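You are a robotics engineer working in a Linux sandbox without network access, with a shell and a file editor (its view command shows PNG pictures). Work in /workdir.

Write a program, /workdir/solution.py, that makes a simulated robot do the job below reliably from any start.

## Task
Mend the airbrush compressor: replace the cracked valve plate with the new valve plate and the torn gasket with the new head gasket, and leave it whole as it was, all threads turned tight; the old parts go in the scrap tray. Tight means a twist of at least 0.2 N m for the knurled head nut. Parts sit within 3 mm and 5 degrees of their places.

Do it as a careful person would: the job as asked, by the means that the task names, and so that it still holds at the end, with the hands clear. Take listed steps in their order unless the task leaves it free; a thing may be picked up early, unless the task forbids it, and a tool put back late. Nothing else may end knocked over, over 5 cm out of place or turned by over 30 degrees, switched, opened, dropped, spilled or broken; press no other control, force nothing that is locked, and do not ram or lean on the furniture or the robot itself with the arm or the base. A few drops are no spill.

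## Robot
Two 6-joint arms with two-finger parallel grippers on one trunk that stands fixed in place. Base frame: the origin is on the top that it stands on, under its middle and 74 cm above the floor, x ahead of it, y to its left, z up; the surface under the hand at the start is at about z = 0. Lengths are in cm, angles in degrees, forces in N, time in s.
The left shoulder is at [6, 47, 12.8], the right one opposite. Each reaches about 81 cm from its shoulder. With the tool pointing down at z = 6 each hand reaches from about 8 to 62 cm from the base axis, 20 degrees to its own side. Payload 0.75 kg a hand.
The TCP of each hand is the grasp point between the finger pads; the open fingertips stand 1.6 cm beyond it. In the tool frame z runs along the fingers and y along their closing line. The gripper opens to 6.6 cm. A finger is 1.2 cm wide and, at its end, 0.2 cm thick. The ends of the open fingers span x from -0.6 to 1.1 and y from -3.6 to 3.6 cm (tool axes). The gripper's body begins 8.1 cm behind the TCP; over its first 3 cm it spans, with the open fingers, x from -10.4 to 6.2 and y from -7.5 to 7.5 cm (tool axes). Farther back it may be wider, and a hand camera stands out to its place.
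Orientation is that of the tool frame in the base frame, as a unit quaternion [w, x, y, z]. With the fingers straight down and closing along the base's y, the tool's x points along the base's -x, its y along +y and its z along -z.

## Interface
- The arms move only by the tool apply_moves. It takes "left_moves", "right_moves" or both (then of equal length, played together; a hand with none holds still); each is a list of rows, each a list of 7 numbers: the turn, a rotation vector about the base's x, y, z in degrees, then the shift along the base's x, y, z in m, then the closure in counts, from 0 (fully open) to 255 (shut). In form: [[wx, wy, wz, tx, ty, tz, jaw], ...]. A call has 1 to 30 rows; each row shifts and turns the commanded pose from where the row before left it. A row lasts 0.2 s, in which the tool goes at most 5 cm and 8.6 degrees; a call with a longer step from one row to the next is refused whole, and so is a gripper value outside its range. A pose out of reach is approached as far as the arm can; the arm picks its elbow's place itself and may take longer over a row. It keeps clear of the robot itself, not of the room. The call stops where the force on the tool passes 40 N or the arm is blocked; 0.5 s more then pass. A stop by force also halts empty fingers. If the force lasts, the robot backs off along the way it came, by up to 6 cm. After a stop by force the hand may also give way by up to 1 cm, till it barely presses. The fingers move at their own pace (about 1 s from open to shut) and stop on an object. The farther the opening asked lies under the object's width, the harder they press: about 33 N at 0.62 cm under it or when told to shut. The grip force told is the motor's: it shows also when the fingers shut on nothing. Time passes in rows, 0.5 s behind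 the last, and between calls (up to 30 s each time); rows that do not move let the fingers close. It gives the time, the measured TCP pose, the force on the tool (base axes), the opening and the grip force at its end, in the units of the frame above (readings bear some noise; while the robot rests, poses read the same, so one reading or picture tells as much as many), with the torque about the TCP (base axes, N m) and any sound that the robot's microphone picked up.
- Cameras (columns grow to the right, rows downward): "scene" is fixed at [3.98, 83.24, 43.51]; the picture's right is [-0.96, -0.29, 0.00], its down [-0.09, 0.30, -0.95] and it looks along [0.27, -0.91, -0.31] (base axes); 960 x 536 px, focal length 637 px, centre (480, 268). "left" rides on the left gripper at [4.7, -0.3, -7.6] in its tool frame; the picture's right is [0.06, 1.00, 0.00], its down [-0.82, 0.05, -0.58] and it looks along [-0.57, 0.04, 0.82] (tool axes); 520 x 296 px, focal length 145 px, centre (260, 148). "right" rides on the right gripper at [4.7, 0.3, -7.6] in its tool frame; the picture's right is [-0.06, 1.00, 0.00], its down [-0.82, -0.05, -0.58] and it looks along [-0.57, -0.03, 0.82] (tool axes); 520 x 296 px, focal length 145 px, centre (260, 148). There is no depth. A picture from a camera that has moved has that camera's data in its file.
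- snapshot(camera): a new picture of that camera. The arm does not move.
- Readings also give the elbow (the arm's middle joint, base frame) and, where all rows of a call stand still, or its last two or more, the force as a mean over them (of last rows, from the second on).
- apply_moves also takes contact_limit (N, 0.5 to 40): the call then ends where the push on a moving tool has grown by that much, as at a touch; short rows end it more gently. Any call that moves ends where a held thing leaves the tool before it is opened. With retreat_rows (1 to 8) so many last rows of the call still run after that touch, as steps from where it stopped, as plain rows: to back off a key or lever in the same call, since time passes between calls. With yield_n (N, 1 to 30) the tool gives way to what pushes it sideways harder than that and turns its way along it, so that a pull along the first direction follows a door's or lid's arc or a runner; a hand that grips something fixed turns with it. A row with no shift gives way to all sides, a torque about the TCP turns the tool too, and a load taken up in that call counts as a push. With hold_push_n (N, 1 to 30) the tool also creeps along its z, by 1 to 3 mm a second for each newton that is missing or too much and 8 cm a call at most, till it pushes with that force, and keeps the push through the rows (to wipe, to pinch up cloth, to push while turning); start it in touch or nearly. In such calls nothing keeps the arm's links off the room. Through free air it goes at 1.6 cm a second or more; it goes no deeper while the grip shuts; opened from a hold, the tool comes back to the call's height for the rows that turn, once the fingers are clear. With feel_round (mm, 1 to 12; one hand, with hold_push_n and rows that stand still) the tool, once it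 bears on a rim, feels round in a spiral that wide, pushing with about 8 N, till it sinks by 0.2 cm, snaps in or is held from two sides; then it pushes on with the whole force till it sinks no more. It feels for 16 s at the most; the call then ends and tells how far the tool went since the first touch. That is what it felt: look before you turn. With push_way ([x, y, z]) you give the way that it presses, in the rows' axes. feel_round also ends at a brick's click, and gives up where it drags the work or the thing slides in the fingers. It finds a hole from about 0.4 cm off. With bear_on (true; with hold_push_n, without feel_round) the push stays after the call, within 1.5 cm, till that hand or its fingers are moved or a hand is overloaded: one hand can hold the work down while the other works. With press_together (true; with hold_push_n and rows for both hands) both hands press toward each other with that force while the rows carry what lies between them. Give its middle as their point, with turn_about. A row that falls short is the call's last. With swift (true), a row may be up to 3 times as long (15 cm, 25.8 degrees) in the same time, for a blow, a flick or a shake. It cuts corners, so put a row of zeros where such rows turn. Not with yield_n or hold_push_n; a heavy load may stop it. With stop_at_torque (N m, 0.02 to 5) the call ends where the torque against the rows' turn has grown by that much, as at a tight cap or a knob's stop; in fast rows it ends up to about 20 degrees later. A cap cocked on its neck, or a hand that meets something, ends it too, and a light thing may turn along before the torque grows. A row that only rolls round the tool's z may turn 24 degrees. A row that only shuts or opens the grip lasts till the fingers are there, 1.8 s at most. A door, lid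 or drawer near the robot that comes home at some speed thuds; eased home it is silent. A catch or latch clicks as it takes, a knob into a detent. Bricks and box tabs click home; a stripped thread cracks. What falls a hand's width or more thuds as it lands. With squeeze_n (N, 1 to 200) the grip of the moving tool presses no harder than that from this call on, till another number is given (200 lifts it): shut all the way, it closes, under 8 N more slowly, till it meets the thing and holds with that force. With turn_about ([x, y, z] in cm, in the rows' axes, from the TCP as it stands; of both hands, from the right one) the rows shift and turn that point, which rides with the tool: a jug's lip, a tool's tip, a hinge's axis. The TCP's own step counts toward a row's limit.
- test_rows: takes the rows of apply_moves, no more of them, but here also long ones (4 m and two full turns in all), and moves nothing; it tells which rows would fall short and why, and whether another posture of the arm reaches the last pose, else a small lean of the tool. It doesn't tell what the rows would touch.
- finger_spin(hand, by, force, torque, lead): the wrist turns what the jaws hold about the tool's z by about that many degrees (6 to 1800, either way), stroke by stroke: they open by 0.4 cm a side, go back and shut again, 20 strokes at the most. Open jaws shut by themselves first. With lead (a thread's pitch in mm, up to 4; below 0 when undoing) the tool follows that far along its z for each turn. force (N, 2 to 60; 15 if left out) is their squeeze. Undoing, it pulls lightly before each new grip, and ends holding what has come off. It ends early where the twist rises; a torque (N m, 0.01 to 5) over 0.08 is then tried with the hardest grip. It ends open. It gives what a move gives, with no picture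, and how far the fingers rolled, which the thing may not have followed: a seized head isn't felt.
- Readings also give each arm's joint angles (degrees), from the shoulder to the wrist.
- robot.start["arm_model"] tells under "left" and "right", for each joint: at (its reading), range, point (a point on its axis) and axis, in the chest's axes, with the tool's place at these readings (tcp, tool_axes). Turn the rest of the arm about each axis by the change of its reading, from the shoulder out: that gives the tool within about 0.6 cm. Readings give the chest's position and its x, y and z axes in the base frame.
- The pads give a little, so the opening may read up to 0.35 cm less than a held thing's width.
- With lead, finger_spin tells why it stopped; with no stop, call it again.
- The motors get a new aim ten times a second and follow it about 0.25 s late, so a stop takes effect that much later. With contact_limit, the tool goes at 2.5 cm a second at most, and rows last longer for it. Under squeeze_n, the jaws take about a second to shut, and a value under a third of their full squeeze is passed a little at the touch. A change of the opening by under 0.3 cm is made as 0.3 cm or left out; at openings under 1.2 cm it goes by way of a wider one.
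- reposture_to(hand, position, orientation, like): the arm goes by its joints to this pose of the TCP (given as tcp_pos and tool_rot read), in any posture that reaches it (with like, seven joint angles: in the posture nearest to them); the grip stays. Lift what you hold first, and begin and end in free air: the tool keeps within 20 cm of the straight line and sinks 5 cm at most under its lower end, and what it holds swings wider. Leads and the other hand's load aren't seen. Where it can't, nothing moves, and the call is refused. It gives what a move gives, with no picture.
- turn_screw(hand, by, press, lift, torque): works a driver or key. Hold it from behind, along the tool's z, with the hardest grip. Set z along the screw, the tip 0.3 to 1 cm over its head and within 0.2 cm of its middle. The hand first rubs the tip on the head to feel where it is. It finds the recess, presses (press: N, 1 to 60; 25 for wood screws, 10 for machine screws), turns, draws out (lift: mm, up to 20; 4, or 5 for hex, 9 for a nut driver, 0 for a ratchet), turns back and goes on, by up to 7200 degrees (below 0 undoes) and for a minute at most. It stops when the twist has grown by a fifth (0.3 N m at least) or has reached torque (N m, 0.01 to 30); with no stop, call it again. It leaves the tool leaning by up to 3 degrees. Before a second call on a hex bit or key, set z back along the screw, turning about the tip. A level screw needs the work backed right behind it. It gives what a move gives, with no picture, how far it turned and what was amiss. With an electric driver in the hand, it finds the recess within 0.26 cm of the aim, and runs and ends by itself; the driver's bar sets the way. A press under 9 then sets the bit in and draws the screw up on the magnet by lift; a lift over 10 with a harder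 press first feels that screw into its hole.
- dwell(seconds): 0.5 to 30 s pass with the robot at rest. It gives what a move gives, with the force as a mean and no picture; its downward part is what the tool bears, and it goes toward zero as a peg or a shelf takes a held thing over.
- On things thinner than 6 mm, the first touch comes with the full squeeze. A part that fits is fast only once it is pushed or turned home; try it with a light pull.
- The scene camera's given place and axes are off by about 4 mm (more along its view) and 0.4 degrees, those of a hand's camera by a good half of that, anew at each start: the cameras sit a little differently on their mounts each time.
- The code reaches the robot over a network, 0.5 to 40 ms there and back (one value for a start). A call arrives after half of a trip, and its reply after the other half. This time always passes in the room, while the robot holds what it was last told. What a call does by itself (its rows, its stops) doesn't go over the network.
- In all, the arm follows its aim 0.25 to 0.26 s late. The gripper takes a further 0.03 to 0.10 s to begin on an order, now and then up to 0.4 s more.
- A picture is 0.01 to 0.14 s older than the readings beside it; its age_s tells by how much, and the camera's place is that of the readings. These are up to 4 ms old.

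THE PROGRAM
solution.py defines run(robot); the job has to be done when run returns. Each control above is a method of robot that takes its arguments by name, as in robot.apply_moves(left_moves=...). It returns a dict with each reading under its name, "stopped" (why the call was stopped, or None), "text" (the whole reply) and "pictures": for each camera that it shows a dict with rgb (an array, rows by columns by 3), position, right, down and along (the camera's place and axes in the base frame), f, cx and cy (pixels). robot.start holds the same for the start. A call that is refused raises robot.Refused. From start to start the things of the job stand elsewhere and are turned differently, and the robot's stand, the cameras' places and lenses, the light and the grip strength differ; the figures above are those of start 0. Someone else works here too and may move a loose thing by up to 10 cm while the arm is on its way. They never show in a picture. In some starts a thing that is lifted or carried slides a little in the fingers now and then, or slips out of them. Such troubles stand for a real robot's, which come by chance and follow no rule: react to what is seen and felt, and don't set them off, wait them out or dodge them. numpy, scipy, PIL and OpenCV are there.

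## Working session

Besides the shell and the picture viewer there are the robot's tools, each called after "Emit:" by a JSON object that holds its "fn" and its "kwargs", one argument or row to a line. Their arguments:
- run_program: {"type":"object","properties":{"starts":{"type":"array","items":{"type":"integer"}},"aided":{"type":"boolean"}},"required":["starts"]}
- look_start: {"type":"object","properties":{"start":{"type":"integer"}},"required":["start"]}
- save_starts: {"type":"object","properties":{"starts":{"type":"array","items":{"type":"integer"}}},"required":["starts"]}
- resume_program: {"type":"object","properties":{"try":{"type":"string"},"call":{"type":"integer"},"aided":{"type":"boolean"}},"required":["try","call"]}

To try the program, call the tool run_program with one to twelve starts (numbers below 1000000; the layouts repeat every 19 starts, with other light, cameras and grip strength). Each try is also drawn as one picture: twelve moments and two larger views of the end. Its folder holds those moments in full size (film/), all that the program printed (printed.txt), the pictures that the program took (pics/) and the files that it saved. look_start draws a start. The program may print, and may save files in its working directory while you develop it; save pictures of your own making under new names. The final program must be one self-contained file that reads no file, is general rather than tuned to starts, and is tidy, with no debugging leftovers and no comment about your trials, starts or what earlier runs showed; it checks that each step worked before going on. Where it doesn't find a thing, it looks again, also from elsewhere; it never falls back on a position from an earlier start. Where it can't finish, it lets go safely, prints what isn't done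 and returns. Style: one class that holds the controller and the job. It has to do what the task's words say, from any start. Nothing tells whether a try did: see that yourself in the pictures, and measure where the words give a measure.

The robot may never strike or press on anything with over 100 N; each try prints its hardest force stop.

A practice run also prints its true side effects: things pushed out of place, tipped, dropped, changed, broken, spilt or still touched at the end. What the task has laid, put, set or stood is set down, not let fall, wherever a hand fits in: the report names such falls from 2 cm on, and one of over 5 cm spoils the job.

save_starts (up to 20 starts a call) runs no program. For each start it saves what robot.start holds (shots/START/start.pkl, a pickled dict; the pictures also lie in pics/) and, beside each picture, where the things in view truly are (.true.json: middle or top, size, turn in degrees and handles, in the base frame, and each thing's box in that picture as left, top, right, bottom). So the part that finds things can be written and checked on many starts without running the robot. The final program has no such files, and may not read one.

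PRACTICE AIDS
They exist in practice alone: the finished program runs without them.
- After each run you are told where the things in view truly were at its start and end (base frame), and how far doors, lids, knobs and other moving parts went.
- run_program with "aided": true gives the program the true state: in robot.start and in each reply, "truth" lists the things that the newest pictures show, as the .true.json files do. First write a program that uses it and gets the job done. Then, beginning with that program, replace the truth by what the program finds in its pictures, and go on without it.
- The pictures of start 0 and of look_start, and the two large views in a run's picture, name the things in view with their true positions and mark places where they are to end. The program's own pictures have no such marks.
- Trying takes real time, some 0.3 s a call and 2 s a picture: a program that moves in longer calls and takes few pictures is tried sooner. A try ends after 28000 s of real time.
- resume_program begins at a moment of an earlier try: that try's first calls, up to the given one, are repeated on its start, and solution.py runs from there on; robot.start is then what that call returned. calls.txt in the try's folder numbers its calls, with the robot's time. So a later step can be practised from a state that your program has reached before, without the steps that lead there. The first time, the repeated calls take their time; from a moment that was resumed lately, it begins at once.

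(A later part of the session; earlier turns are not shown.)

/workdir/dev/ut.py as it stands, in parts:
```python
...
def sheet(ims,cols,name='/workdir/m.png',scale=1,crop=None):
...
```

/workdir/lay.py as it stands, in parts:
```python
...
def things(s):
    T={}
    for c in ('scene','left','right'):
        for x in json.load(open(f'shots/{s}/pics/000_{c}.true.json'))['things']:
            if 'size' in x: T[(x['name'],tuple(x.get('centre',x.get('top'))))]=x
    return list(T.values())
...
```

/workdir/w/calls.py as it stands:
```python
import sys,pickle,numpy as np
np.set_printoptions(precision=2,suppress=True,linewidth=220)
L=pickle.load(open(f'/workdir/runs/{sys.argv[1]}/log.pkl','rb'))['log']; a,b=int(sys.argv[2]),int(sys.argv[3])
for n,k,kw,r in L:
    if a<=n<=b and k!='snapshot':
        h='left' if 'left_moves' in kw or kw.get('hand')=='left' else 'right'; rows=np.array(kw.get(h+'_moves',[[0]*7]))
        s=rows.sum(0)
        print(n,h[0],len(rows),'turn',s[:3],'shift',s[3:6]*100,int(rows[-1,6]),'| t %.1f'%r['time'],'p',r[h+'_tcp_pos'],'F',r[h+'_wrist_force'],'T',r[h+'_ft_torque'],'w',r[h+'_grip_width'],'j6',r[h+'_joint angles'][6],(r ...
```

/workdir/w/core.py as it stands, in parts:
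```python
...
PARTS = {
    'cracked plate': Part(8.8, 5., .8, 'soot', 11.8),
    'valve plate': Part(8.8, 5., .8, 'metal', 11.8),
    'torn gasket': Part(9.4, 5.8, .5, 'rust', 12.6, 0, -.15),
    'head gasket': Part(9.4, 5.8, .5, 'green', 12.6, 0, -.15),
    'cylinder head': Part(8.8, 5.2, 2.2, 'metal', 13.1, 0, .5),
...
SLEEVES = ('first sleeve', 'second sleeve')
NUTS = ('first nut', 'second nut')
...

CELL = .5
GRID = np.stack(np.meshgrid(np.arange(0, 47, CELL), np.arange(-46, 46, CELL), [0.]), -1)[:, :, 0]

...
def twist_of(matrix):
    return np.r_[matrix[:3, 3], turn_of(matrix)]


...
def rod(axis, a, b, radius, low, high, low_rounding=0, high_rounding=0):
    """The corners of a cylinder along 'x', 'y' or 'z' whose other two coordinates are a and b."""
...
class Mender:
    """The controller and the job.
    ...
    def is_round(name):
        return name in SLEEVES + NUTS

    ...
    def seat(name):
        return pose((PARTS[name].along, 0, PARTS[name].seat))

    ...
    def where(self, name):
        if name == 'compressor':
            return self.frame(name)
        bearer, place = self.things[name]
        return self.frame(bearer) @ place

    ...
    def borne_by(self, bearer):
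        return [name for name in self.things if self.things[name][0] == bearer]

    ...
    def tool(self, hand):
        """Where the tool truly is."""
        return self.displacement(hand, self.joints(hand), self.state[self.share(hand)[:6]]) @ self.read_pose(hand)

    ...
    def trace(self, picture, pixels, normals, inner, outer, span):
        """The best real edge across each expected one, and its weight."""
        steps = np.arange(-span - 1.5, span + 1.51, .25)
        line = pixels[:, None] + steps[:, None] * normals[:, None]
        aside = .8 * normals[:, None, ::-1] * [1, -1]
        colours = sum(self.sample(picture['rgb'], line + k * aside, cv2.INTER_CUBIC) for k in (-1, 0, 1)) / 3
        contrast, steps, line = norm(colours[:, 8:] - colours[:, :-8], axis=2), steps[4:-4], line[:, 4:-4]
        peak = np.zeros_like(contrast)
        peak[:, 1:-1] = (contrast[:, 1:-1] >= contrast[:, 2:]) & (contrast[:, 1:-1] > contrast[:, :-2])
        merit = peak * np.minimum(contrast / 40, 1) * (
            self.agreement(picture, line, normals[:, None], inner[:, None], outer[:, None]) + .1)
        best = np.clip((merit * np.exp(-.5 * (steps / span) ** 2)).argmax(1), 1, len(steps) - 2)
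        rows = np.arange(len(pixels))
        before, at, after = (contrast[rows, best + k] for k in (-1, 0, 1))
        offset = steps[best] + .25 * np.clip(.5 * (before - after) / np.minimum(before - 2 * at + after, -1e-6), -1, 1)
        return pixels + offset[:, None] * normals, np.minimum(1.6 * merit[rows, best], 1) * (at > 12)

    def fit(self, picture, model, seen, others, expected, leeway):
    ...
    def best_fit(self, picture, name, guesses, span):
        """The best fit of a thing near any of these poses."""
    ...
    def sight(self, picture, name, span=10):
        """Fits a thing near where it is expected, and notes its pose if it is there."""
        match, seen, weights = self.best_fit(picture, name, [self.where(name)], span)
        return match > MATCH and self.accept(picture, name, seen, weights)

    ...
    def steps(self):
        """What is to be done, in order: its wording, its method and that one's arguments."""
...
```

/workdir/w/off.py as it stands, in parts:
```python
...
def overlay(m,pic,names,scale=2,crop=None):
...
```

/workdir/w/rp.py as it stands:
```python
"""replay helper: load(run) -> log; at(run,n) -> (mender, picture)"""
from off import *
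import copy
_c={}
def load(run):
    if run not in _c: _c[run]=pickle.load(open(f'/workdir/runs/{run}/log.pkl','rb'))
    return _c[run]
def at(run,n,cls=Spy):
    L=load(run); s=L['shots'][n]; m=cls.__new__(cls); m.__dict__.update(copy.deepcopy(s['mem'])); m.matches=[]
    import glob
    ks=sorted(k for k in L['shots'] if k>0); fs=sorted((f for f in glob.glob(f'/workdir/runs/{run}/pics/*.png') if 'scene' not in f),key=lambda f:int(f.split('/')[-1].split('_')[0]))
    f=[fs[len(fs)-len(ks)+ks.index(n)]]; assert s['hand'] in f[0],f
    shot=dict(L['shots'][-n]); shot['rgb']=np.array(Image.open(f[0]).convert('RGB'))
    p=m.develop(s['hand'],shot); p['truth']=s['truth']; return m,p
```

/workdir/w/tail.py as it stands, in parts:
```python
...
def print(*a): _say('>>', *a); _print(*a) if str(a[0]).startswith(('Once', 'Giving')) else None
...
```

```bash
cd /workdir/runs && awk '/STEP 13/,/STEP 15/' 019_start7/trace.txt | cut -c1-215 | head -44; echo ...; awk '/STEP 15/,0' 019_start7/trace.txt | cut -c1-215 | head -60
```

```text
STEP 13 fit the first sleeve call 822 time 891.6
 route first sleeve fit left fit lean 0 to [32.25  9.11 16.3 ] -55 cpu 0.0
  travel 823 left [26.97 23.07  7.3   0.    0.   90.  ] miss [ 0.03 -0.23  0.51] [-0.69 -0.67 -0.49]
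  sight 824 first sleeve table True 0.54 4 chg [-0.03 -0.2   0.04  0.   -0.   -0.  ] ERR [ 0.01 -0.12  0.18] true [27.7, 23.1, 0.6] yaw -119.0 tilt 0
  lower 831 calls 7 until 2.10 got 2.05 miss [ 0.   -0.03] [ 0.17 -0.28  0.29] F [-0.5, 0.8, 2.3]
  sight 832 first sleeve table True 0.63 1 chg [-0.09 -0.03  0.09  0.   -0.01 -0.  ] ERR [-0.04 -0.21  0.26] true [27.7, 23.1, 0.6] yaw -119.0 tilt 0
  lower 836 calls 4 until 0.00 got 0.04 miss [0.   0.03] [-0.02 -0.11 -0.3 ] F [0.9, -1.3, 2.2]
  shut 837 first sleeve 1.39 32.6
  lift 840 calls 3 True [ 0.08 -0.02  1.38] F [-0.8, -0.2, -3.8]
  sight 841 first sleeve left True 0.67 1 chg [ 0.02 -0.03 -0.    0.    0.    0.  ] ERR [ 0.03 -0.18  0.24] true [27.7, 23.1, 2.0] yaw -118.0 tilt 1
  travel 842 left [32.31  9.08 22.66 -0.06 -0.04 -0.03] miss [0.   0.48 0.33] [-0.04 -0.02  0.44]
  sight 843 first sleeve left True 0.64 1 chg [-0.06 -0.01 -0.03 -0.    0.16 -0.  ] ERR [-0.14 -0.02  0.31] true [32.9, 9.7, 21.5] yaw 147.0 tilt 0
  sight 843 compressor  True 0.52 4 chg [-0.   -0.01  0.    0.    0.   -0.  ] off [ 0.4  -0.35  0.34]
  lower 848 calls 5 until 3.70 got 3.49 miss [ 0.04 -0.1 ] [-0.06  0.02 -0.25] F [3.1, -3.9, 3.4]
  sight 849 first sleeve left True 0.58 4 chg [ 0.01  0.03 -0.02 -0.01  0.12 -0.  ] ERR [-0.14 -0.04  0.27] true [33.0, 9.1, 20.1] yaw 146.0 tilt 0
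  sight 849 compressor  True 0.56 4 chg [0. 0. 0. 0. 0. 0.] off [ 0.4  -0.35  0.34]
  lower 850 calls 1 until 3.15 got 3.06 miss [ 0.07 -0.03] [ 0.38  0.23 -0.19] F [3.3, -6.5, 2.5]
  sight 851 first sleeve left True 0.43 4 chg [-0.03 -0.02 -0.01  0.    0.08 -0.  ] ERR [-0.16 -0.05  0.25] true [33.0, 9.2, 19.7] yaw 146.0 tilt 0
  sight 851 compressor  True 0.55 4 chg [-0. -0.  0.  0.  0. -0.] off [ 0.4  -0.35  0.34]
  lower 859 calls 8 until 2.00 got 1.96 miss [-0.05 -0.03] [ 0.45  0.52 -0.07] F [2.3, -5.6, 3.1]
  sight 860 first sleeve left True 0.4 4 chg [ 0.02 -0.    0.01  0.   -0.04 -0.  ] ERR [-0.16 -0.07  0.27] true [32.9, 9.2, 18.6] yaw 147.0 tilt 1
  lower 869 calls 9 until -1.00 got 0.27 miss [-0.15  0.06] [-0.09  0.25 -0.05] F [-3.7, 2.0, -4.3]
  lift 874 calls 4 True [-0.    0.04  3.05] F [-4.2, 7.1, -3.7]
  sight 875 compressor  True 0.5 4 chg [-0.    0.    0.    0.    0.   -0.03] off [ 0.4  -0.35  0.31]
  sight 875 first sleeve compressor True 0.45 4 chg [-0.01  0.02  0.03 -0.   -0.    0.  ] ERR [-0.15  0.04  0.42] true [32.8, 9.2, 16.9] yaw 147.0 tilt 0
>> Once more: the first sleeve does not sit in its place.
 route first sleeve fit left fit lean 0 to [32.26  9.11 16.3 ] -55 cpu 0.0
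  travel 876 left [32.11  9.19 22.7   0.    0.    0.  ] miss [ 0.11  0.38 -0.12] [ 0.36 -0.    0.48]
  sight 877 compressor  True 0.51 4 chg [-0.    0.01  0.    0.    0.   -0.02] off [ 0.4  -0.34  0.29]
  lower 882 calls 5 until 2.10 got 2.00 miss [-0.03 -0.03] [ 0.14 -0.07  0.02] F [3.5, -4.6, 2.8]
  sight 883 compressor  True 0.49 4 chg [ 0.    0.    0.    0.    0.   -0.01] off [ 0.4  -0.34  0.28]
  lower 889 calls 6 until 0.00 got -0.26 miss [-0.06  0.02] [ 0.31 -0.05 -0.16] F [3.6, -5.7, 2.0]
  shut 890 first sleeve 1.38 33.7
  lift 896 calls 6 True [-0.08  0.18  4.49] F [-4.8, 8.0, -4.5]
  sight 897 first sleeve left True 0.6 1 chg [-0.01 -0.03 -0.04  0.    0.21 -0.  ] ERR [-0.19 -0.02  0.38] true [32.7, 9.4, 21.4] yaw 147.0 tilt 0
  travel 898 left [32.23  9.21 22.47  0.09  0.07 -0.04] miss [-0.27  0.21  0.29] [ 0.22 -0.11 -0.2 ]
  sight 899 first sleeve left True 0.61 1 chg [ 0.02 -0.   -0.03 -0.    0.18 -0.  ] ERR [-0.17 -0.03  0.36] true [32.7, 9.4, 21.4] yaw 147.0 tilt 0
  sight 899 compressor  True 0.53 4 chg [-0.    0.    0.    0.    0.   -0.01] off [ 0.4  -0.33  0.27]
  lower 903 calls 4 until 3.70 got 3.60 miss [ 0.05 -0.06] [ 0.34 -0.07 -0.12] F [2.9, -4.8, 2.4]
  sight 904 first sleeve left True 0.59 1 chg [-0.04  0.02 -0.02 -0.01  0.13 -0.  ] ERR [-0.17  0.05  0.37] true [33.0, 9.1, 20.1] yaw 147.0 tilt 0
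  sight 904 compressor  True 0.54 4 chg [ 0. -0.  0.  0.  0.  0.] off [ 0.4  -0.34  0.27]
  lower 906 calls 2 until 3.15 got 3.09 miss [ 0.05 -0.01] [ 0.5   0.23 -0.1 ] F [0.9, -2.8, 0.2]
  sight 907 first sleeve left True 0.6 1 chg [ 0.01 -0.02 -0.01  0.    0.04 -0.  ] ERR [-0.17 -0.06  0.38] true [33.0, 9.2, 19.6] yaw 147.0 tilt 0
  sight 907 compressor  True 0.53 4 chg [-0.  0.  0.  0.  0. -0.] off [ 0.4  -0.33  0.27]
...
STEP 15 screw the first nut tight call 1713 time 1626.0
 route first nut fit left fit lean 8 to [32.41  8.86 18.1 ] -55 cpu 0.0
  travel 1714 left [  22.37   17.07    7.32   -2.89   -7.46 -139.82] miss [ 0.18 -0.13  0.67] [-0.76 -0.1   0.17]
  sight 1715 first nut table True 0.54 4 chg [-0.22  0.16 -0.04  0.   -0.   -0.  ] ERR [-0.17  0.07 -0.06] true [23.3, 17.1, 0.7] yaw 39.0 tilt 0
  lower 1721 calls 6 until 2.20 got 2.26 miss [-0.01  0.09] [-0.16 -0.28  0.15] F [-1.0, 0.4, 1.2]
  sight 1722 first nut table True 0.58 4 chg [ 0.13  0.02  0.02 -0.    0.01  0.  ] ERR [-0.3   0.09 -0.04] true [23.3, 17.1, 0.7] yaw 39.0 tilt 0
  lower 1728 calls 6 until 0.00 got -0.05 miss [-0.04  0.02] [-0.11 -0.34 -0.18] F [1.2, -0.6, 2.1]
  shut 1729 first nut 2.39 32.9
  lift 1733 calls 4 True [-0.05 -0.02  1.86] F [-1.6, -0.4, -4.2]
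  sight 1734 first nut left True 0.59 1 chg [ 0.04 -0.04  0.01 -0.    0.09 -0.  ] ERR [-0.28  0.17  0.03] true [23.2, 17.1, 2.5] yaw 39.0 tilt 2
  travel 1735 left [32.54  8.74 22.58  6.81  4.71 -0.05] miss [-0.27  0.09  0.29] [-0.13 -0.3  -0.5 ]
  sight 1736 first nut left True 0.53 4 chg [-0.04  0.01 -0.02 -0.02 -0.04  0.  ] ERR [-0.18 -0.01 -0.08] true [32.7, 9.3, 21.9] yaw -176.0 tilt 1
  sight 1736 compressor  True 0.62 1 chg [-0.01 -0.04  0.    0.    0.   -0.05] off [ 0.47 -0.09  0.47]
  lower 1741 calls 5 until 1.90 got 1.72 miss [ 0.1  -0.06] [ 0.07 -0.    0.12] F [3.8, -6.4, 3.9]
  sight 1742 first nut left True 0.54 4 chg [ 0.02 -0.01 -0.02  0.03  0.04 -0.  ] ERR [-0.2  -0.03  0.05] true [33.1, 9.1, 20.4] yaw -175.0 tilt 1
  sight 1742 compressor  True 0.58 4 chg [-0.   -0.    0.    0.    0.   -0.03] off [ 0.47 -0.09  0.45]
  lower 1743 calls 1 until 1.35 got 1.33 miss [ 0.05 -0.01] [0.46 0.19 0.14] F [6.3, -7.4, 2.7]
  sight 1744 first nut left True 0.54 4 chg [ 0.02  0.04  0.    0.03 -0.01 -0.  ] ERR [-0.22 -0.04  0.08] true [33.1, 9.2, 20.0] yaw -175.0 tilt 1
  sight 1744 compressor  True 0.57 4 chg [-0.    0.    0.    0.    0.   -0.01] off [ 0.47 -0.09  0.44]
  lower 1751 calls 5 until 0.20 got 0.23 miss [-0.08 -0.01] [0.72 0.39 0.2 ] F [6.6, -10.8, 2.0]
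  sight 1752 first nut left True 0.57 4 chg [-0.06  0.02 -0.    0.01  0.02  0.  ] ERR [-0.11  0.03  0.08] true [32.8, 9.2, 18.9] yaw -170.0 tilt 2
  lower 1760 calls 8 until -1.00 got 0.05 miss [-0.12  0.11] [0.16 0.05 0.11] F [-6.0, 8.6, -5.4]
  lift 1765 calls 4 True [ 0.08 -0.04  3.21] F [-6.7, 9.2, -4.7]
  sight 1766 compressor  True 0.62 1 chg [-0.    0.03  0.    0.    0.   -0.05] off [ 0.47 -0.06  0.39]
  sight 1766 first nut compressor True 0.62 1 chg [ 0.09  0.01 -0.08 -0.   -0.01 -0.  ] ERR [-0.07  0.    0.07] true [32.8, 9.2, 18.7] yaw -169.0 tilt 0
  travel 1767 left [ 32.42   8.87  23.15   0.     0.   150.  ] miss [ 0.05 -0.09 -0.35] [ 0.27  0.28 -0.36]
  sight 1768 compressor  True 0.61 1 chg [-0.   -0.01  0.    0.    0.   -0.05] off [ 0.46 -0.07  0.34]
  lower 1773 calls 5 until 1.90 got 1.97 miss [0.03 0.01] [ 0.38 -0.02 -0.06] F [6.5, -7.3, 3.6]
  sight 1774 compressor  True 0.54 4 chg [ 0.   -0.    0.    0.    0.   -0.02] off [ 0.46 -0.07  0.32]
  lower 1780 calls 6 until 0.00 got 0.03 miss [-0.03 -0.  ] [ 0.32  0.11 -0.01] F [4.9, -7.5, 1.4]
  shut 1782 first nut 2.52 10.2
>> stroke None -164.2 [0.08, -0.11, 0.11] 19.177732939124184
  shut 1786 first nut 2.38 9.6
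>> stroke None -164.5 [0.09, -0.09, 0.08] 19.249350021684872
  shut 1790 first nut 2.52 9.8
>> stroke None -164.4 [0.02, 0.12, 0.11] 19.213170929586866
  shut 1794 first nut 2.52 9.6
>> stroke None -164.6 [0.11, 0.03, 0.1] 19.110712928554467
  shut 1798 first nut 2.53 9.7
>> stroke None -165.0 [0.05, -0.15, 0.11] 19.024952206764215
  shut 1802 first nut 2.53 9.6
>> stroke None -164.4 [0.06, 0.02, 0.1] 18.979485049770425
  shut 1806 first nut 2.51 10.0
REPLY 1807 stopped in row 15 (left hand): the torque grew by the amount asked; the commanded pose is now the measured one []
>> stroke stopped in row 15 (left hand): the torque grew by the amount asked; the commanded pose is now the measured one -164.3 [0.03, -0.12, -0.09] 18.94868965863621
  shut 1812 first nut 0.53 33.4
>> Giving up: the fingers did not shut on the first nut. Not done: screw the first nut tight, screw the second nut tight.
REPLY 1813 stopped in row 3 (left hand): the held thing left the tool; the commanded pose is now the measured one []
Traceback (most recent call last):
  File "solution.py", line 1290, in run
    try: m.mend()
         ~~~~~~^^
  File "solution.py", line 1201, in mend
    self.stand_aside(hand)
    ~~~~~~~~~~~~~~~~^^^^^^
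  File "solution.py", line 797, in stand_aside
    self.travel(hand, rest)
    ~~~~~~~~~~~^^^^^^^^^^^^
  File "solution.py", line 1266, in travel
    super().travel(hand, goal); d = s.tool(hand)
```

```bash
cd /workdir/runs && python3 ../w/calls.py 019_start7 1800 1813 | cut -c1-260; python3 - <<'E'
import pickle
L=pickle.load(open('/workdir/runs/019_start7/log.pkl','rb'))['log']
for n,k,kw,r in L:
    if n in (1807,1808,1812): print(r['text'][:900],'\n')
E
awk '/STEP 12/,/STEP 13/' 019_start4/trace.txt | grep -E "lower|>>|REPLY|sight.*cover" | cut -c1-215 | head -24
```

```text
1800 l 1 turn [0. 0. 0.] shift [0. 0. 0.] 116 | t 1742.7 p [32.7, 8.45, 19.14] F [-1.7, -0.2, -0.9] T [0.0, -0.04, 0.07] w 3.56 j6 -165.1  
1801 l 15 turn [-13.51  15.12 329.48] shift [0. 0. 0.] 116 | t 1746.2 p [32.82, 8.47, 19.12] F [2.6, -2.7, -1.0] T [0.02, -0.01, -0.09] w 3.56 j6 164.0  
1802 l 1 turn [0. 0. 0.] shift [0. 0. 0.] 255 | t 1747.7 p [32.68, 8.48, 19.12] F [2.6, -5.7, 3.0] T [0.13, 0.12, -0.08] w 2.53 j6 164.6  
1803 l 15 turn [  13.5   -15.13 -329.38] shift [ 0.    0.   -0.09] 255 | t 1752.0 p [32.86, 8.28, 19.1] F [4.7, -8.3, 0.7] T [0.06, 0.02, 0.1] w 2.38 j6 -164.4  
1804 l 1 turn [0. 0. 0.] shift [0. 0. 0.] 116 | t 1752.9 p [32.86, 8.4, 19.1] F [2.5, -6.0, 1.9] T [-0.13, -0.02, 0.04] w 3.58 j6 -165.0  
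1805 l 15 turn [-13.49  15.14 329.38] shift [0. 0. 0.] 116 | t 1756.4 p [32.81, 8.53, 19.1] F [1.4, -2.2, 1.2] T [0.07, -0.01, -0.07] w 3.58 j6 164.0  
1806 l 1 turn [0. 0. 0.] shift [0. 0. 0.] 255 | t 1757.9 p [32.66, 8.53, 19.1] F [-0.6, -0.7, 0.3] T [0.04, 0.08, -0.06] w 2.51 j6 164.6  
1807 l 15 turn [  13.5   -15.15 -329.38] shift [ 0.    0.   -0.09] 255 | t 1763.1 p [32.89, 8.3, 19.07] F [-1.6, 1.6, 0.3] T [0.03, -0.12, -0.09] w 2.48 j6 -164.3 stopped in row 15 (left hand): the torque grew by the amount asked; th 
1808 l 1 turn [-0.78 -0.58 -0.01] shift [0.01 0.29 1.2 ] 255 | t 1763.8 p [32.89, 8.31, 19.08] F [-0.5, -1.0, -12.6] T [-0.19, -0.27, 0.01] w 2.48 j6 -164.2  
1809 l 1 turn [0. 0. 0.] shift [0. 0. 0.] 116 | t 1764.7 p [32.82, 8.5, 19.48] F [2.1, -3.6, -1.2] T [-0.07, 0.01, -0.06] w 3.58 j6 -164.1  
1810 l 10 turn [ -9.17  10.3  223.68] shift [0. 0. 0.] 116 | t 1767.2 p [32.71, 8.58, 20.42] F [-3.5, 3.7, -1.8] T [0.0, -0.08, -0.08] w 3.58 j6 58.8  
1811 l 1 turn [0. 0. 0.] shift [0. 0. 0.] 255 | t 1768.1 p [32.74, 8.48, 20.55] F [0.1, -2.7, 3.2] T [0.05, 0.03, -0.04] w 0.52 j6 59.4  
1812 l 3 turn [0. 0. 0.] shift [0. 0. 0.] 255 | t 1769.2 p [32.74, 8.48, 20.55] F [1.0, -3.0, 2.5] T [0.09, 0.02, -0.12] w 0.53 j6 59.4  
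1813 l 15 turn [  2.89  -1.11 -10.5 ] shift [-2.31 35.62  8.32] 255 | t 1771.0 p [32.49, 11.85, 23.14] F [-1.8, 2.7, -2.4] T [-0.07, -0.01, -0.08] w 0.0 j6 54.2 stopped in row 3 (left hand): the held thing left the tool; the comman 
time: 1763.1
left_tcp_pos: [32.89, 8.3, 19.07]
left_tool_rot: [0.01, 0.941, -0.339, 0.02]
left_wrist_force: [-1.6, 1.6, 0.3]
left_ft_torque: [0.03, -0.12, -0.09]
left_grip_width: 2.48
left_finger_force: 12.8
left_joint angles: [55.4, 20.8, 0.0, 68.7, -0.4, 87.9, -164.3]
left_elbow: [15.22, 33.69, 38.68]
right_tcp_pos: [30.39, -44.15, 28.07]
right_tool_rot: [0.01, -0.049, 0.999, -0.001]
right_wrist_force: [0.0, -0.2, 0.5]
right_ft_torque: [0.03, 0.01, -0.03]
right_grip_width: 5.71
right_finger_force: 0.1
right_joint angles: [6.9, -21.3, 0.0, 101.5, -0.2, 98.8, 1.2]
right_elbow: [0.69, -47.58, 42.9]
left joints allow a turn about the tool's z of: [10.0, -330.0]
chest position: [-0.0, -0.0, 12.8]
chest axes: [[1.0, 0.0, 0.0], [0.0, 1.0, 0.0], [0.0, 0.0, 1.0]]
stopped in row 15 (left hand): the torque grew by the amount asked; the commanded pose is now the measured one 

time: 1763.8
left_tcp_pos: [32.89, 8.31, 19.08]
left_tool_rot: [0.01, 0.941, -0.338, 0.021]
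left_wrist_force: [-0.5, -1.0, -12.6]
left_ft_torque: [-0.19, -0.27, 0.01]
left_grip_width: 2.48
left_finger_force: 13.2
left_joint angles: [55.4, 20.8, 0.0, 68.7, -0.4, 88.0, -164.2]
left_elbow: [15.22, 33.69, 38.68]
right_tcp_pos: [30.39, -44.15, 28.07]
right_tool_rot: [0.01, -0.049, 0.999, -0.001]
right_wrist_force: [-1.0, -0.4, 0.0]
right_ft_torque: [0.0, -0.03, -0.01]
right_grip_width: 5.71
right_finger_force: 0.1
right_joint angles: [6.9, -21.3, 0.0, 101.5, -0.2, 98.8, 1.2]
right_elbow: [0.69, -47.58, 42.9]
left joints allow a turn about the tool's z of: [10.0, -330.0]
chest position: [-0.0, -0.0, 12.8]
chest axes: [[1.0, 0.0, -0.0001], [0.0, 1.0, 0.0], [0.0001, 0.0, 1.0]] 

time: 1769.2
left_tcp_pos: [32.74, 8.48, 20.55]
left_tool_rot: [0.002, -0.039, 0.999, -0.015]
left_wrist_force: [1.0, -3.0, 2.5]
left_mean force: [0.94, -2.19, 3.02]
left_ft_torque: [0.09, 0.02, -0.12]
left_grip_width: 0.53
left_finger_force: 33.4
left_joint angles: [54.9, 21.2, 0.0, 65.1, 0.7, 92.1, 59.4]
left_elbow: [15.4, 33.61, 38.58]
right_tcp_pos: [30.39, -44.15, 28.07]
right_tool_rot: [0.01, -0.049, 0.999, -0.001]
right_wrist_force: [-1.1, -0.8, -0.3]
right_mean force: [-0.26, 0.13, 0.2]
right_ft_torque: [0.02, -0.01, 0.01]
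right_grip_width: 5.71
right_finger_force: 0.0
right_joint angles: [6.9, -21.3, 0.0, 101.5, -0.2, 98.8, 1.2]
right_elbow: [0.69, -47.58, 42.9]
left joints allow a turn about the tool's z of: [230.0, -110.0]
chest position: [-0.0, -0.0, 12.8]
chest axes: [[1.0, 0.0, 0.0], [0.0, 1.0, 0.0], [0.0, 0.0, 1.0]] 

  sight 758 head cover table True 0.75 1 chg [ 0.68 -0.11 -0.2  -0.23 -0.34 -1.64] ERR [ 0.23 -0.61 -0.29] true [7.7, -26.9, 0.6] yaw -95.0 tilt 0
  lower 765 calls 7 until 1.90 got 1.94 miss [-0.01  0.02] [ 0.18 -0.21 -0.06] F [-0.8, 0.2, 3.3]
  sight 766 head cover table True 0.8 1 chg [-0.03  0.08  0.02 -0.58 -0.13 -0.06] ERR [ 0.32 -0.59 -0.28] true [7.7, -26.9, 0.6] yaw -95.0 tilt 0
  lower 772 calls 6 until 0.00 got 0.07 miss [ 0.01 -0.04] [ 0.18 -0.31 -0.11] F [2.3, -1.1, 6.6]
  sight 777 head cover right True 0.75 1 chg [-0.05 -0.04  0.03 -0.36 -0.53 -0.01] ERR [ 0.39 -0.58 -0.25] true [7.5, -27.0, 2.3] yaw -95.0 tilt 1
  sight 779 head cover right True 0.74 1 chg [-0.    0.03 -0.43  0.1  -2.28 -0.02] ERR [ 0.13 -0.19 -0.14] true [38.5, -6.1, 21.3] yaw -95.0 tilt 3
  lower 780 calls 1 until 4.70 got 4.50 miss [0.19 0.26] [-0.95  0.62 -0.3 ] F [6.7, 8.9, 4.3]
  sight 781 head cover right True 0.76 1 chg [ 0.04 -0.02  0.04  0.14 -0.08 -0.01] ERR [ 0.13 -0.13 -0.06] true [38.8, -5.9, 20.4] yaw -95.0 tilt 2
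  lower 782 calls 1 until 4.15 got 4.05 miss [0.12 0.14] [-1.17  0.69  0.06] F [8.7, 11.6, 2.8]
  sight 783 head cover right True 0.75 1 chg [ 0.01  0.02  0.02 -0.07  0.08  0.02] ERR [ 0.19 -0.13 -0.13] true [38.7, -6.0, 20.0] yaw -95.0 tilt 2
  lower 808 calls 19 until 3.00 got 3.59 miss [0.11 0.17] [-0.36  0.16  0.08] F [-7.0, -8.9, -4.2]
  sight 809 head cover right True 0.76 1 chg [-0.02  0.01 -0.01  0.01 -0.06 -0.05] ERR [ 0.18 -0.15 -0.13] true [38.7, -5.9, 19.6] yaw -95.0 tilt 1
  sight 813 head cover right True 0.73 1 chg [-0.02 -0.    0.02  0.21 -0.02  0.  ] ERR [ 0.18 -0.13 -0.16] true [38.8, -5.8, 21.7] yaw -94.0 tilt 2
  lower 814 calls 1 until 4.70 got 4.50 miss [0.24 0.33] [-1.16  0.6   0.25] F [9.3, 11.5, 4.7]
  sight 815 head cover right True 0.76 1 chg [-0.   -0.03 -0.05  0.05  0.02  0.04] ERR [ 0.16 -0.13 -0.15] true [38.8, -5.8, 20.4] yaw -94.0 tilt 2
  lower 816 calls 1 until 4.15 got 4.21 miss [0.06 0.14] [-1.19  0.5   0.23] F [9.6, 11.1, 3.8]
  sight 817 head cover right True 0.76 1 chg [-0.    0.01  0.05 -0.19  0.09 -0.03] ERR [ 0.23 -0.13 -0.15] true [38.6, -6.0, 20.2] yaw -95.0 tilt 2
  lower 834 calls 14 until 3.00 got 3.60 miss [ 0.02 -0.01] [ 0.27 -0.09 -0.02] F [5.2, 6.6, 7.7]
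  sight 835 head cover right True 0.74 1 chg [ 0.01 -0.01 -0.01  0.05  0.15  0.03] ERR [ 0.19 -0.13 -0.21] true [38.6, -6.1, 19.6] yaw -95.0 tilt 1
  sight 839 head cover right True 0.73 1 chg [-0.01  0.05 -0.01  0.23  0.07  0.04] ERR [ 0.2  -0.09 -0.18] true [38.6, -6.2, 21.5] yaw -94.0 tilt 1
  lower 841 calls 2 until 4.70 got 4.42 miss [0.11 0.17] [-0.5   0.24 -0.44] F [7.4, 9.2, 3.9]
  sight 842 head cover right True 0.75 1 chg [-0.   -0.05  0.02 -0.02  0.    0.01] ERR [ 0.22 -0.06 -0.16] true [38.6, -6.1, 20.4] yaw -95.0 tilt 1
  lower 843 calls 1 until 4.15 got 3.96 miss [-0.03  0.13] [-0.55  0.36 -0.34] F [6.5, 8.3, 1.5]
  sight 844 head cover right True 0.73 1 chg [ 0.03  0.04 -0.01 -0.14 -0.05 -0.02] ERR [ 0.16 -0.14 -0.14] true [38.6, -6.1, 19.9] yaw -95.0 tilt 1
```

```bash
cd /workdir/w && cat > t6.py <<'E'
from rp import *
ims=[]
for run,n,name in [('019_start7',832,'first sleeve'),('019_start7',843,'first sleeve'),('019_start7',860,'first sleeve'),('019_start7',875,'first sleeve'),('019_start7',1744,'first nut'),('019_start7',1766,'first nut')]:
    m,p=at(run,n); m.sight(p,name); print(m.matches); ims.append(overlay(m,p,[name],5,(210,60,310,160)))
sheet(ims,3)
E
python3 t6.py
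```

```text
[np.float64(0.63)]
[np.float64(0.64)]
[np.float64(0.4), np.float64(0.38), np.float64(0.38), np.float64(0.38)]
[np.float64(0.45), np.float64(0.45), np.float64(0.45), np.float64(0.23)]
[np.float64(0.53), np.float64(0.53), np.float64(0.54), np.float64(0.54)]
[np.float64(0.62)]
```

View /workdir/m.png

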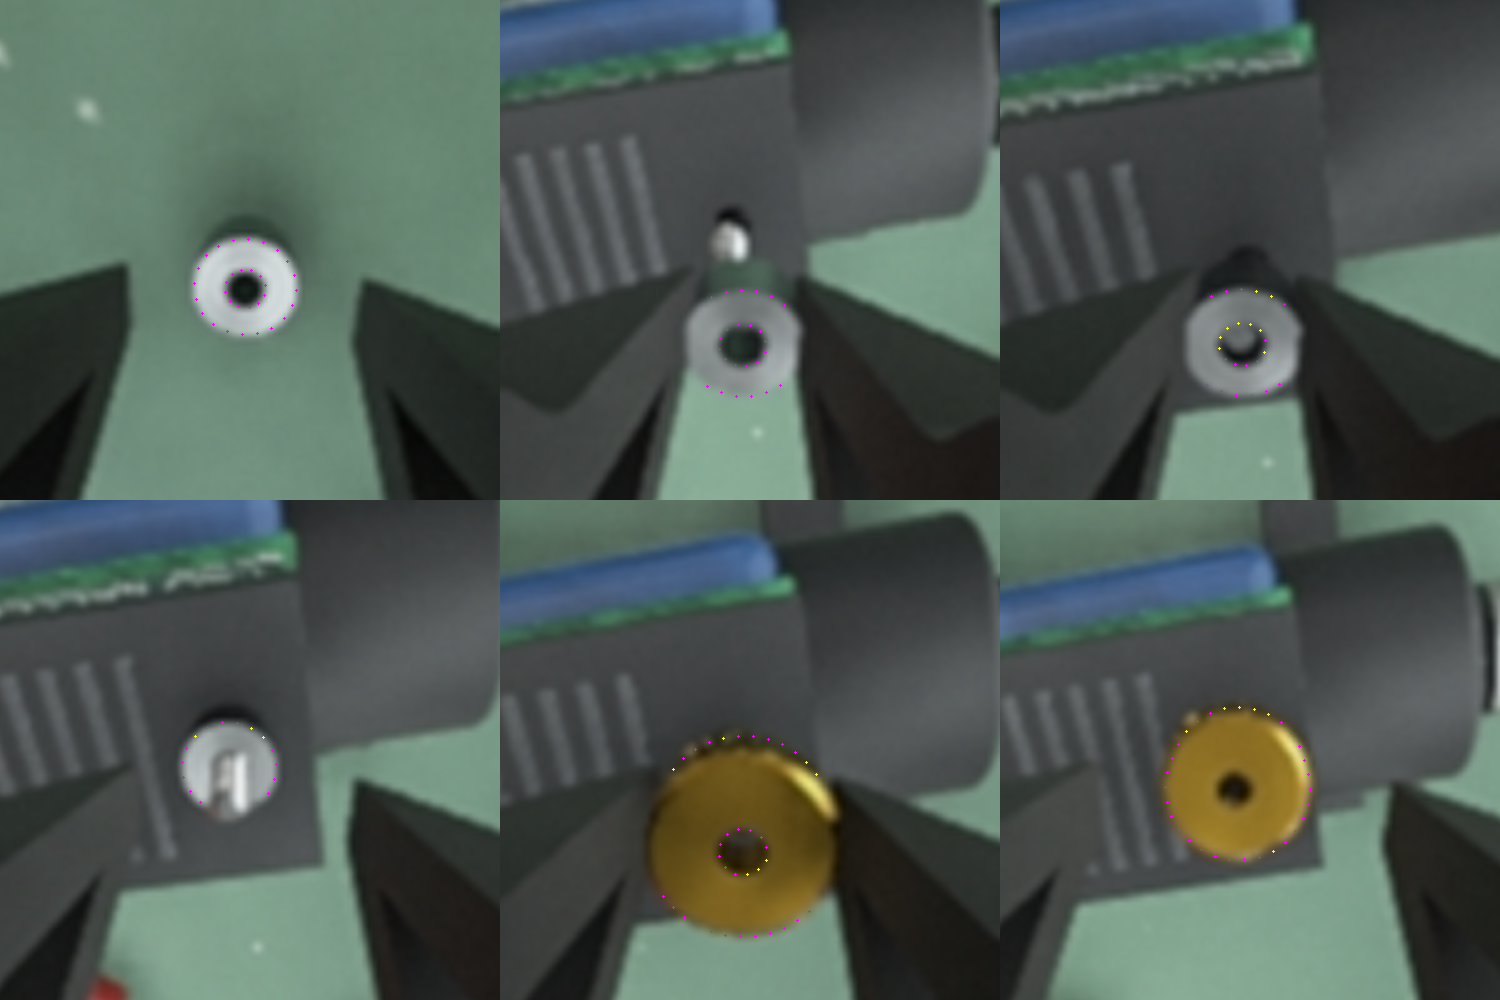

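```bash
cd /workdir/w && cat > t7.py <<'E'
from rp import *
import collections
runs=['019_start%d'%k for k in (0,4,7,9,13,15)]
for gamma in (1,1.6,2.2):
  for run in runs:
    L=load(run); out=collections.defaultdict(list)
    a,b=L['marks'][1][0],L['marks'][6][0]
    for n in sorted(k for k in L['shots'] if a<k<b):
        m,p=at(run,n)
        if m.tool(p['hand'])[2,3]<17 or m.borne_by(p['hand']): continue
        p['rgb']=(255*(p['rgb']/255)**gamma*(1 if gamma==1 else 1.6)).astype('f4')
        mt,seen,w=m.best_fit(p,'compressor',[m.where('compressor')],10)
        if mt<.4: continue
        m.leeway=lambda name:(2,2,2,.1,.1,.1)
        fitted=m.borne_by('compressor')
        for name in fitted:
            if m.is_round(name) and not (name in SLEEVES and NUTS[SLEEVES.index(name)] in fitted) and not (name in NUTS and m.things[name][1][2,3]>17.6):
                m2,s2,_=m.best_fit(p,name,[m.where(name)],4)
                if m2>.36 and norm(s2[:3,3])<16: out[name.split()[1]].append(round((inv(seen)@s2)[2,3]-PARTS[name].seat,2))
    print(gamma,run,{k:np.array(v) for k,v in out.items()})
E
python3 t7.py
```

```text
1 019_start0 {'nut': array([-0.22,  0.03, -0.13, -0.09,  0.05, -0.03]), 'sleeve': array([0.53, 0.37, 0.6 , 0.42, 0.67, 0.46])}
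1 019_start4 {'nut': array([ 0.42,  0.15,  0.38, -0.03,  0.02,  0.26,  0.12]), 'sleeve': array([0.55, 0.45, 0.58, 0.4 , 0.43, 0.3 , 0.63, 0.39])}
1 019_start7 {'nut': array([-0.  ,  0.12, -0.09, -0.13]), 'sleeve': array([0.65, 0.41, 0.66, 0.6 , 0.74, 0.53, 0.59, 0.42])}
1 019_start9 {'nut': array([-0.3 , -0.15,  0.13, -0.16, -0.31,  0.02]), 'sleeve': array([0.27, 0.23, 0.41, 0.28, 0.42, 0.37, 0.3 ])}
1 019_start13 {'nut': array([ 0.02, -0.01,  0.03,  0.06, -0.15,  0.04]), 'sleeve': array([0.39, 0.29, 0.54, 0.41, 0.38, 0.21, 0.5 , 0.44])}
1 019_start15 {'nut': array([-0.36,  0.03, -0.14, -0.08,  0.08,  0.01]), 'sleeve': array([0.33, 0.35, 0.34, 0.53, 0.33, 0.43, 0.3 ])}
1.6 019_start0 {'nut': array([-0.09,  0.04, -0.08, -0.05,  0.08,  0.06]), 'sleeve': array([0.4 , 0.28, 0.4 , 0.3 , 0.48, 0.35])}
1.6 019_start4 {'nut': array([ 0.28,  0.16, -0.83, -0.01,  0.23,  0.03]), 'sleeve': array([0.39, 0.35, 0.36, 0.26, 0.28, 0.21, 0.38, 0.27])}
1.6 019_start7 {'nut': array([-0.09,  0.05, -0.17, -0.13]), 'sleeve': array([0.42, 0.3 , 0.45, 0.41, 0.49, 0.36, 0.38, 0.3 ])}
1.6 019_start9 {'nut': array([ 0.05, -0.17,  0.14, -0.15, -0.46, -0.05]), 'sleeve': array([0.23, 0.19, 0.33, 0.22, 0.35, 0.29, 0.24])}
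1.6 019_start13 {'nut': array([-0.05, -0.11,  0.01,  0.09, -0.09,  0.06]), 'sleeve': array([0.29, 0.22, 0.41, 0.32, 0.3 , 0.15, 0.32, 0.32])}
1.6 019_start15 {'nut': array([-0.18, -0.03, -0.18, -0.14, -0.01, -0.03]), 'sleeve': array([0.23, 0.24, 0.25, 0.38, 0.25, 0.29, 0.22])}
2.2 019_start0 {'nut': array([ 0.05, -0.18,  0.07, -0.3 ]), 'sleeve': array([0.26, 0.21, 0.22, 0.17, 0.32, 0.24])}
2.2 019_start4 {'nut': array([-0.02, -0.08, -1.01, -0.96,  0.  , -0.05]), 'sleeve': array([0.25, 0.24, 0.19, 0.15, 0.17, 0.13, 0.2 , 0.16])}
2.2 019_start7 {'nut': array([-0.13, -0.08, -0.49, -0.27]), 'sleeve': array([0.24, 0.18, 0.25, 0.23, 0.27, 0.22, 0.18, 0.16])}
2.2 019_start9 {'nut': array([-0.21, -0.25, -0.97, -0.06]), 'sleeve': array([0.19, 0.15, 0.26, 0.17, 0.29, 0.21, 0.19])}
2.2 019_start13 {'nut': array([-0.13, -0.24, -0.54, -0.73, -0.34, -0.14]), 'sleeve': array([0.22, 0.16, 0.32, 0.25, 0.24, 0.1 , 0.18, 0.24])}
2.2 019_start15 {'nut': array([-0.2 , -0.12, -0.26, -0.19, -0.71, -0.03]), 'sleeve': array([0.16, 0.16, 0.17, 0.27, 0.17, 0.17, 0.14])}
```

```bash
cd /workdir/w && python3 - <<'E'
s=open('core.py').read()
def rep(a,b,n=1):
    global s
    assert s.count(a)==n,(a,s.count(a)); s=s.replace(a,b)
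rep('''        best = np.clip((merit * np.exp(-.5 * (steps / span) ** 2)).argmax(1), 1, len(steps) - 2)
        rows = np.arange(len(pixels))
        before, at, after = (contrast[rows, best + k] for k in (-1, 0, 1))
        offset = steps[best] + .25 * np.clip(.5 * (before - after) / np.minimum(before - 2 * at + after, -1e-6), -1, 1)
        return pixels + offset[:, None] * normals, np.minimum(1.6 * merit[rows, best], 1) * (at > 12)
''','''        best, rows = (merit * np.exp(-.5 * (steps / span) ** 2)).argmax(1), np.arange(len(pixels))
        weight = np.minimum(1.6 * merit[rows, best], 1) * (contrast[rows, best] > 12)
        light = np.maximum(colours, 0) ** GAMMA         # the lens blurs light, so edges lie where that changes most
        contrast = norm(light[:, 8:] - light[:, :-8], axis=2)
        best = np.clip((contrast * (abs(np.arange(len(steps)) - best[:, None]) <= NEAR)).argmax(1), 1, len(steps) - 2)
        before, at, after = (contrast[rows, best + k] for k in (-1, 0, 1))
        offset = steps[best] + .25 * np.clip(.5 * (before - after) / np.minimum(before - 2 * at + after, -1e-6), -1, 1)
        return pixels + offset[:, None] * normals, weight
''')
rep("CELL = .5\n","GAMMA, NEAR = 2.2, 2\nCELL = .5\n")
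open('core.py','w').write(s)
E
cat > t7.py <<'E'
from rp import *
import collections
runs=['019_start%d'%k for k in (0,4,7,9,13,15)]
data=[]
for run in runs:
    L=load(run); a,b=L['marks'][1][0],L['marks'].get(9,[9999])[0]
    for n in sorted(k for k in L['shots'] if a<k<b):
        m,p=at(run,n)
        if m.tool(p['hand'])[2,3]<12 or m.borne_by(p['hand']) or norm(m.tool(p['hand'])[:2,3]-m.state[24:26])>6: continue
        data.append((run,m,p))
print(len(data))
for g,near in ((1,0),(2.2,1),(2.2,2),(2.2,3)):
    core.GAMMA,core.NEAR=g,near; out=collections.defaultdict(list); ms=[]
    for run,m,p in data:
        m.__dict__.pop('leeway',None)
        mt,seen,w=m.best_fit(p,'compressor',[m.where('compressor')],10); ms.append(mt)
        if mt<.4: continue
        m.leeway=lambda name:(2,2,2,.1,.1,.1)
        fitted=m.borne_by('compressor'); top=max(fitted,key=lambda n:PARTS[n].seat)
        for name in fitted:
            if name==top or m.is_round(name) and not (name in SLEEVES and NUTS[SLEEVES.index(name)] in fitted):
                if name in NUTS and m.things[name][1][2,3]>17.6: continue
                m2,s2,_=m.best_fit(p,name,[m.where(name)],4)
                if m2>.36 and norm(s2[:3,3])<16: out[name.split()[1]].append(np.r_[twist_of(inv(m.seat(name))@inv(seen)@s2)[2],m2])
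    print(g,near,'match %.3f'%np.mean(ms),'|'.join('%s %d z %.2f±%.2f m %.2f'%(k,len(v),np.mean(v,0)[0],np.std(v,0)[0],np.mean(v,0)[1]) for k,v in out.items()))
E
python3 t7.py
```

```text
120
1 0 match 0.614 nut 35 z -0.01±0.17 m 0.53|sleeve 44 z 0.44±0.13 m 0.52|cover 8 z 0.01±0.05 m 0.65|head 9 z 0.01±0.01 m 0.75|gasket 4 z 0.01±0.02 m 0.54|plate 4 z -0.01±0.01 m 0.67
2.2 1 match 0.612 nut 35 z -0.07±0.14 m 0.52|sleeve 44 z 0.21±0.05 m 0.52|cover 10 z 0.01±0.04 m 0.65|head 9 z 0.00±0.01 m 0.75|gasket 4 z 0.01±0.02 m 0.54|plate 4 z 0.05±0.04 m 0.64
2.2 2 match 0.610 nut 34 z -0.13±0.22 m 0.53|sleeve 44 z 0.21±0.05 m 0.52|cover 10 z 0.01±0.04 m 0.65|head 9 z 0.00±0.01 m 0.75|gasket 4 z 0.02±0.02 m 0.54|plate 4 z 0.05±0.04 m 0.64
2.2 3 match 0.608 nut 34 z -0.21±0.23 m 0.52|sleeve 44 z 0.21±0.05 m 0.51|cover 10 z 0.02±0.04 m 0.65|head 9 z 0.00±0.01 m 0.75|gasket 4 z 0.02±0.02 m 0.54|plate 4 z 0.05±0.04 m 0.64
```

```bash
cd /workdir/w && sed -i 's/^GAMMA, NEAR = 2.2, 2/GAMMA, NEAR = 2.2, 1/' core.py && cat > t7.py <<'E'
from rp import *
import collections
runs=['019_start%d'%k for k in (0,4,7,9,13,15)]
data=[]
for run in runs:
    L=load(run); a,b=L['marks'][1][0],L['marks'].get(3,[9999])[0]
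    for n in sorted(k for k in L['shots'] if a<k<b):
        m,p=at(run,n)
        if m.tool(p['hand'])[2,3]<12 or m.borne_by(p['hand']) or norm(m.tool(p['hand'])[:2,3]-m.state[24:26])>6: continue
        mt,seen,w=m.best_fit(p,'compressor',[m.where('compressor')],10)
        if mt>.4: data.append((run,m,p,seen))
orig=Mender.part_shapes
for var in (None,(1.28,1.25,0),(1.28,1.22,0),(1.28,1.28,.1)):
    def ps(s,name):
        sh=orig(s,name)
        if name in NUTS and var: sh=[(rod('z',0,0,var[0],0,1.3-max(var[2],.1)),'mirror',1.3),(rod('z',0,0,var[1],1.3-var[2],1.3,0,var[2]),'brass',1.31)]+sh[1:]
        return sh
    Mender.part_shapes=ps; out=[]
    for run,m,p,seen in data:
        m.leeway=lambda name:(2,2,2,.1,.1,.1)
        for name in set(m.borne_by('compressor'))&set(NUTS):
            m2,s2,_=m.best_fit(p,name,[m.where(name)],4)
            if m2>.3 and norm(s2[:3,3])<16:
                d=inv(m.things[name][1])@inv(seen)@s2; ray=(inv(seen)@s2)[:3,3]-inv(seen)[:3,3]; lat=d[:3,3]-ray*d[2,3]/ray[2]
                out.append(np.r_[d[2,3],m2,lat[:2]@ray[:2]/norm(ray[:2])])
    print(var,len(out),np.mean(out,0),np.std(out,0))
E
python3 t7.py
```

```text
None 59 [-0.06  0.54 -0.01] [0.15 0.07 0.08]
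(1.28, 1.25, 0) 60 [ 0.14  0.56 -0.  ] [0.2  0.08 0.1 ]
(1.28, 1.22, 0) 61 [0.39 0.56 0.03] [0.21 0.08 0.17]
(1.28, 1.28, 0.1) 59 [-0.03  0.56 -0.01] [0.24 0.08 0.08]
```

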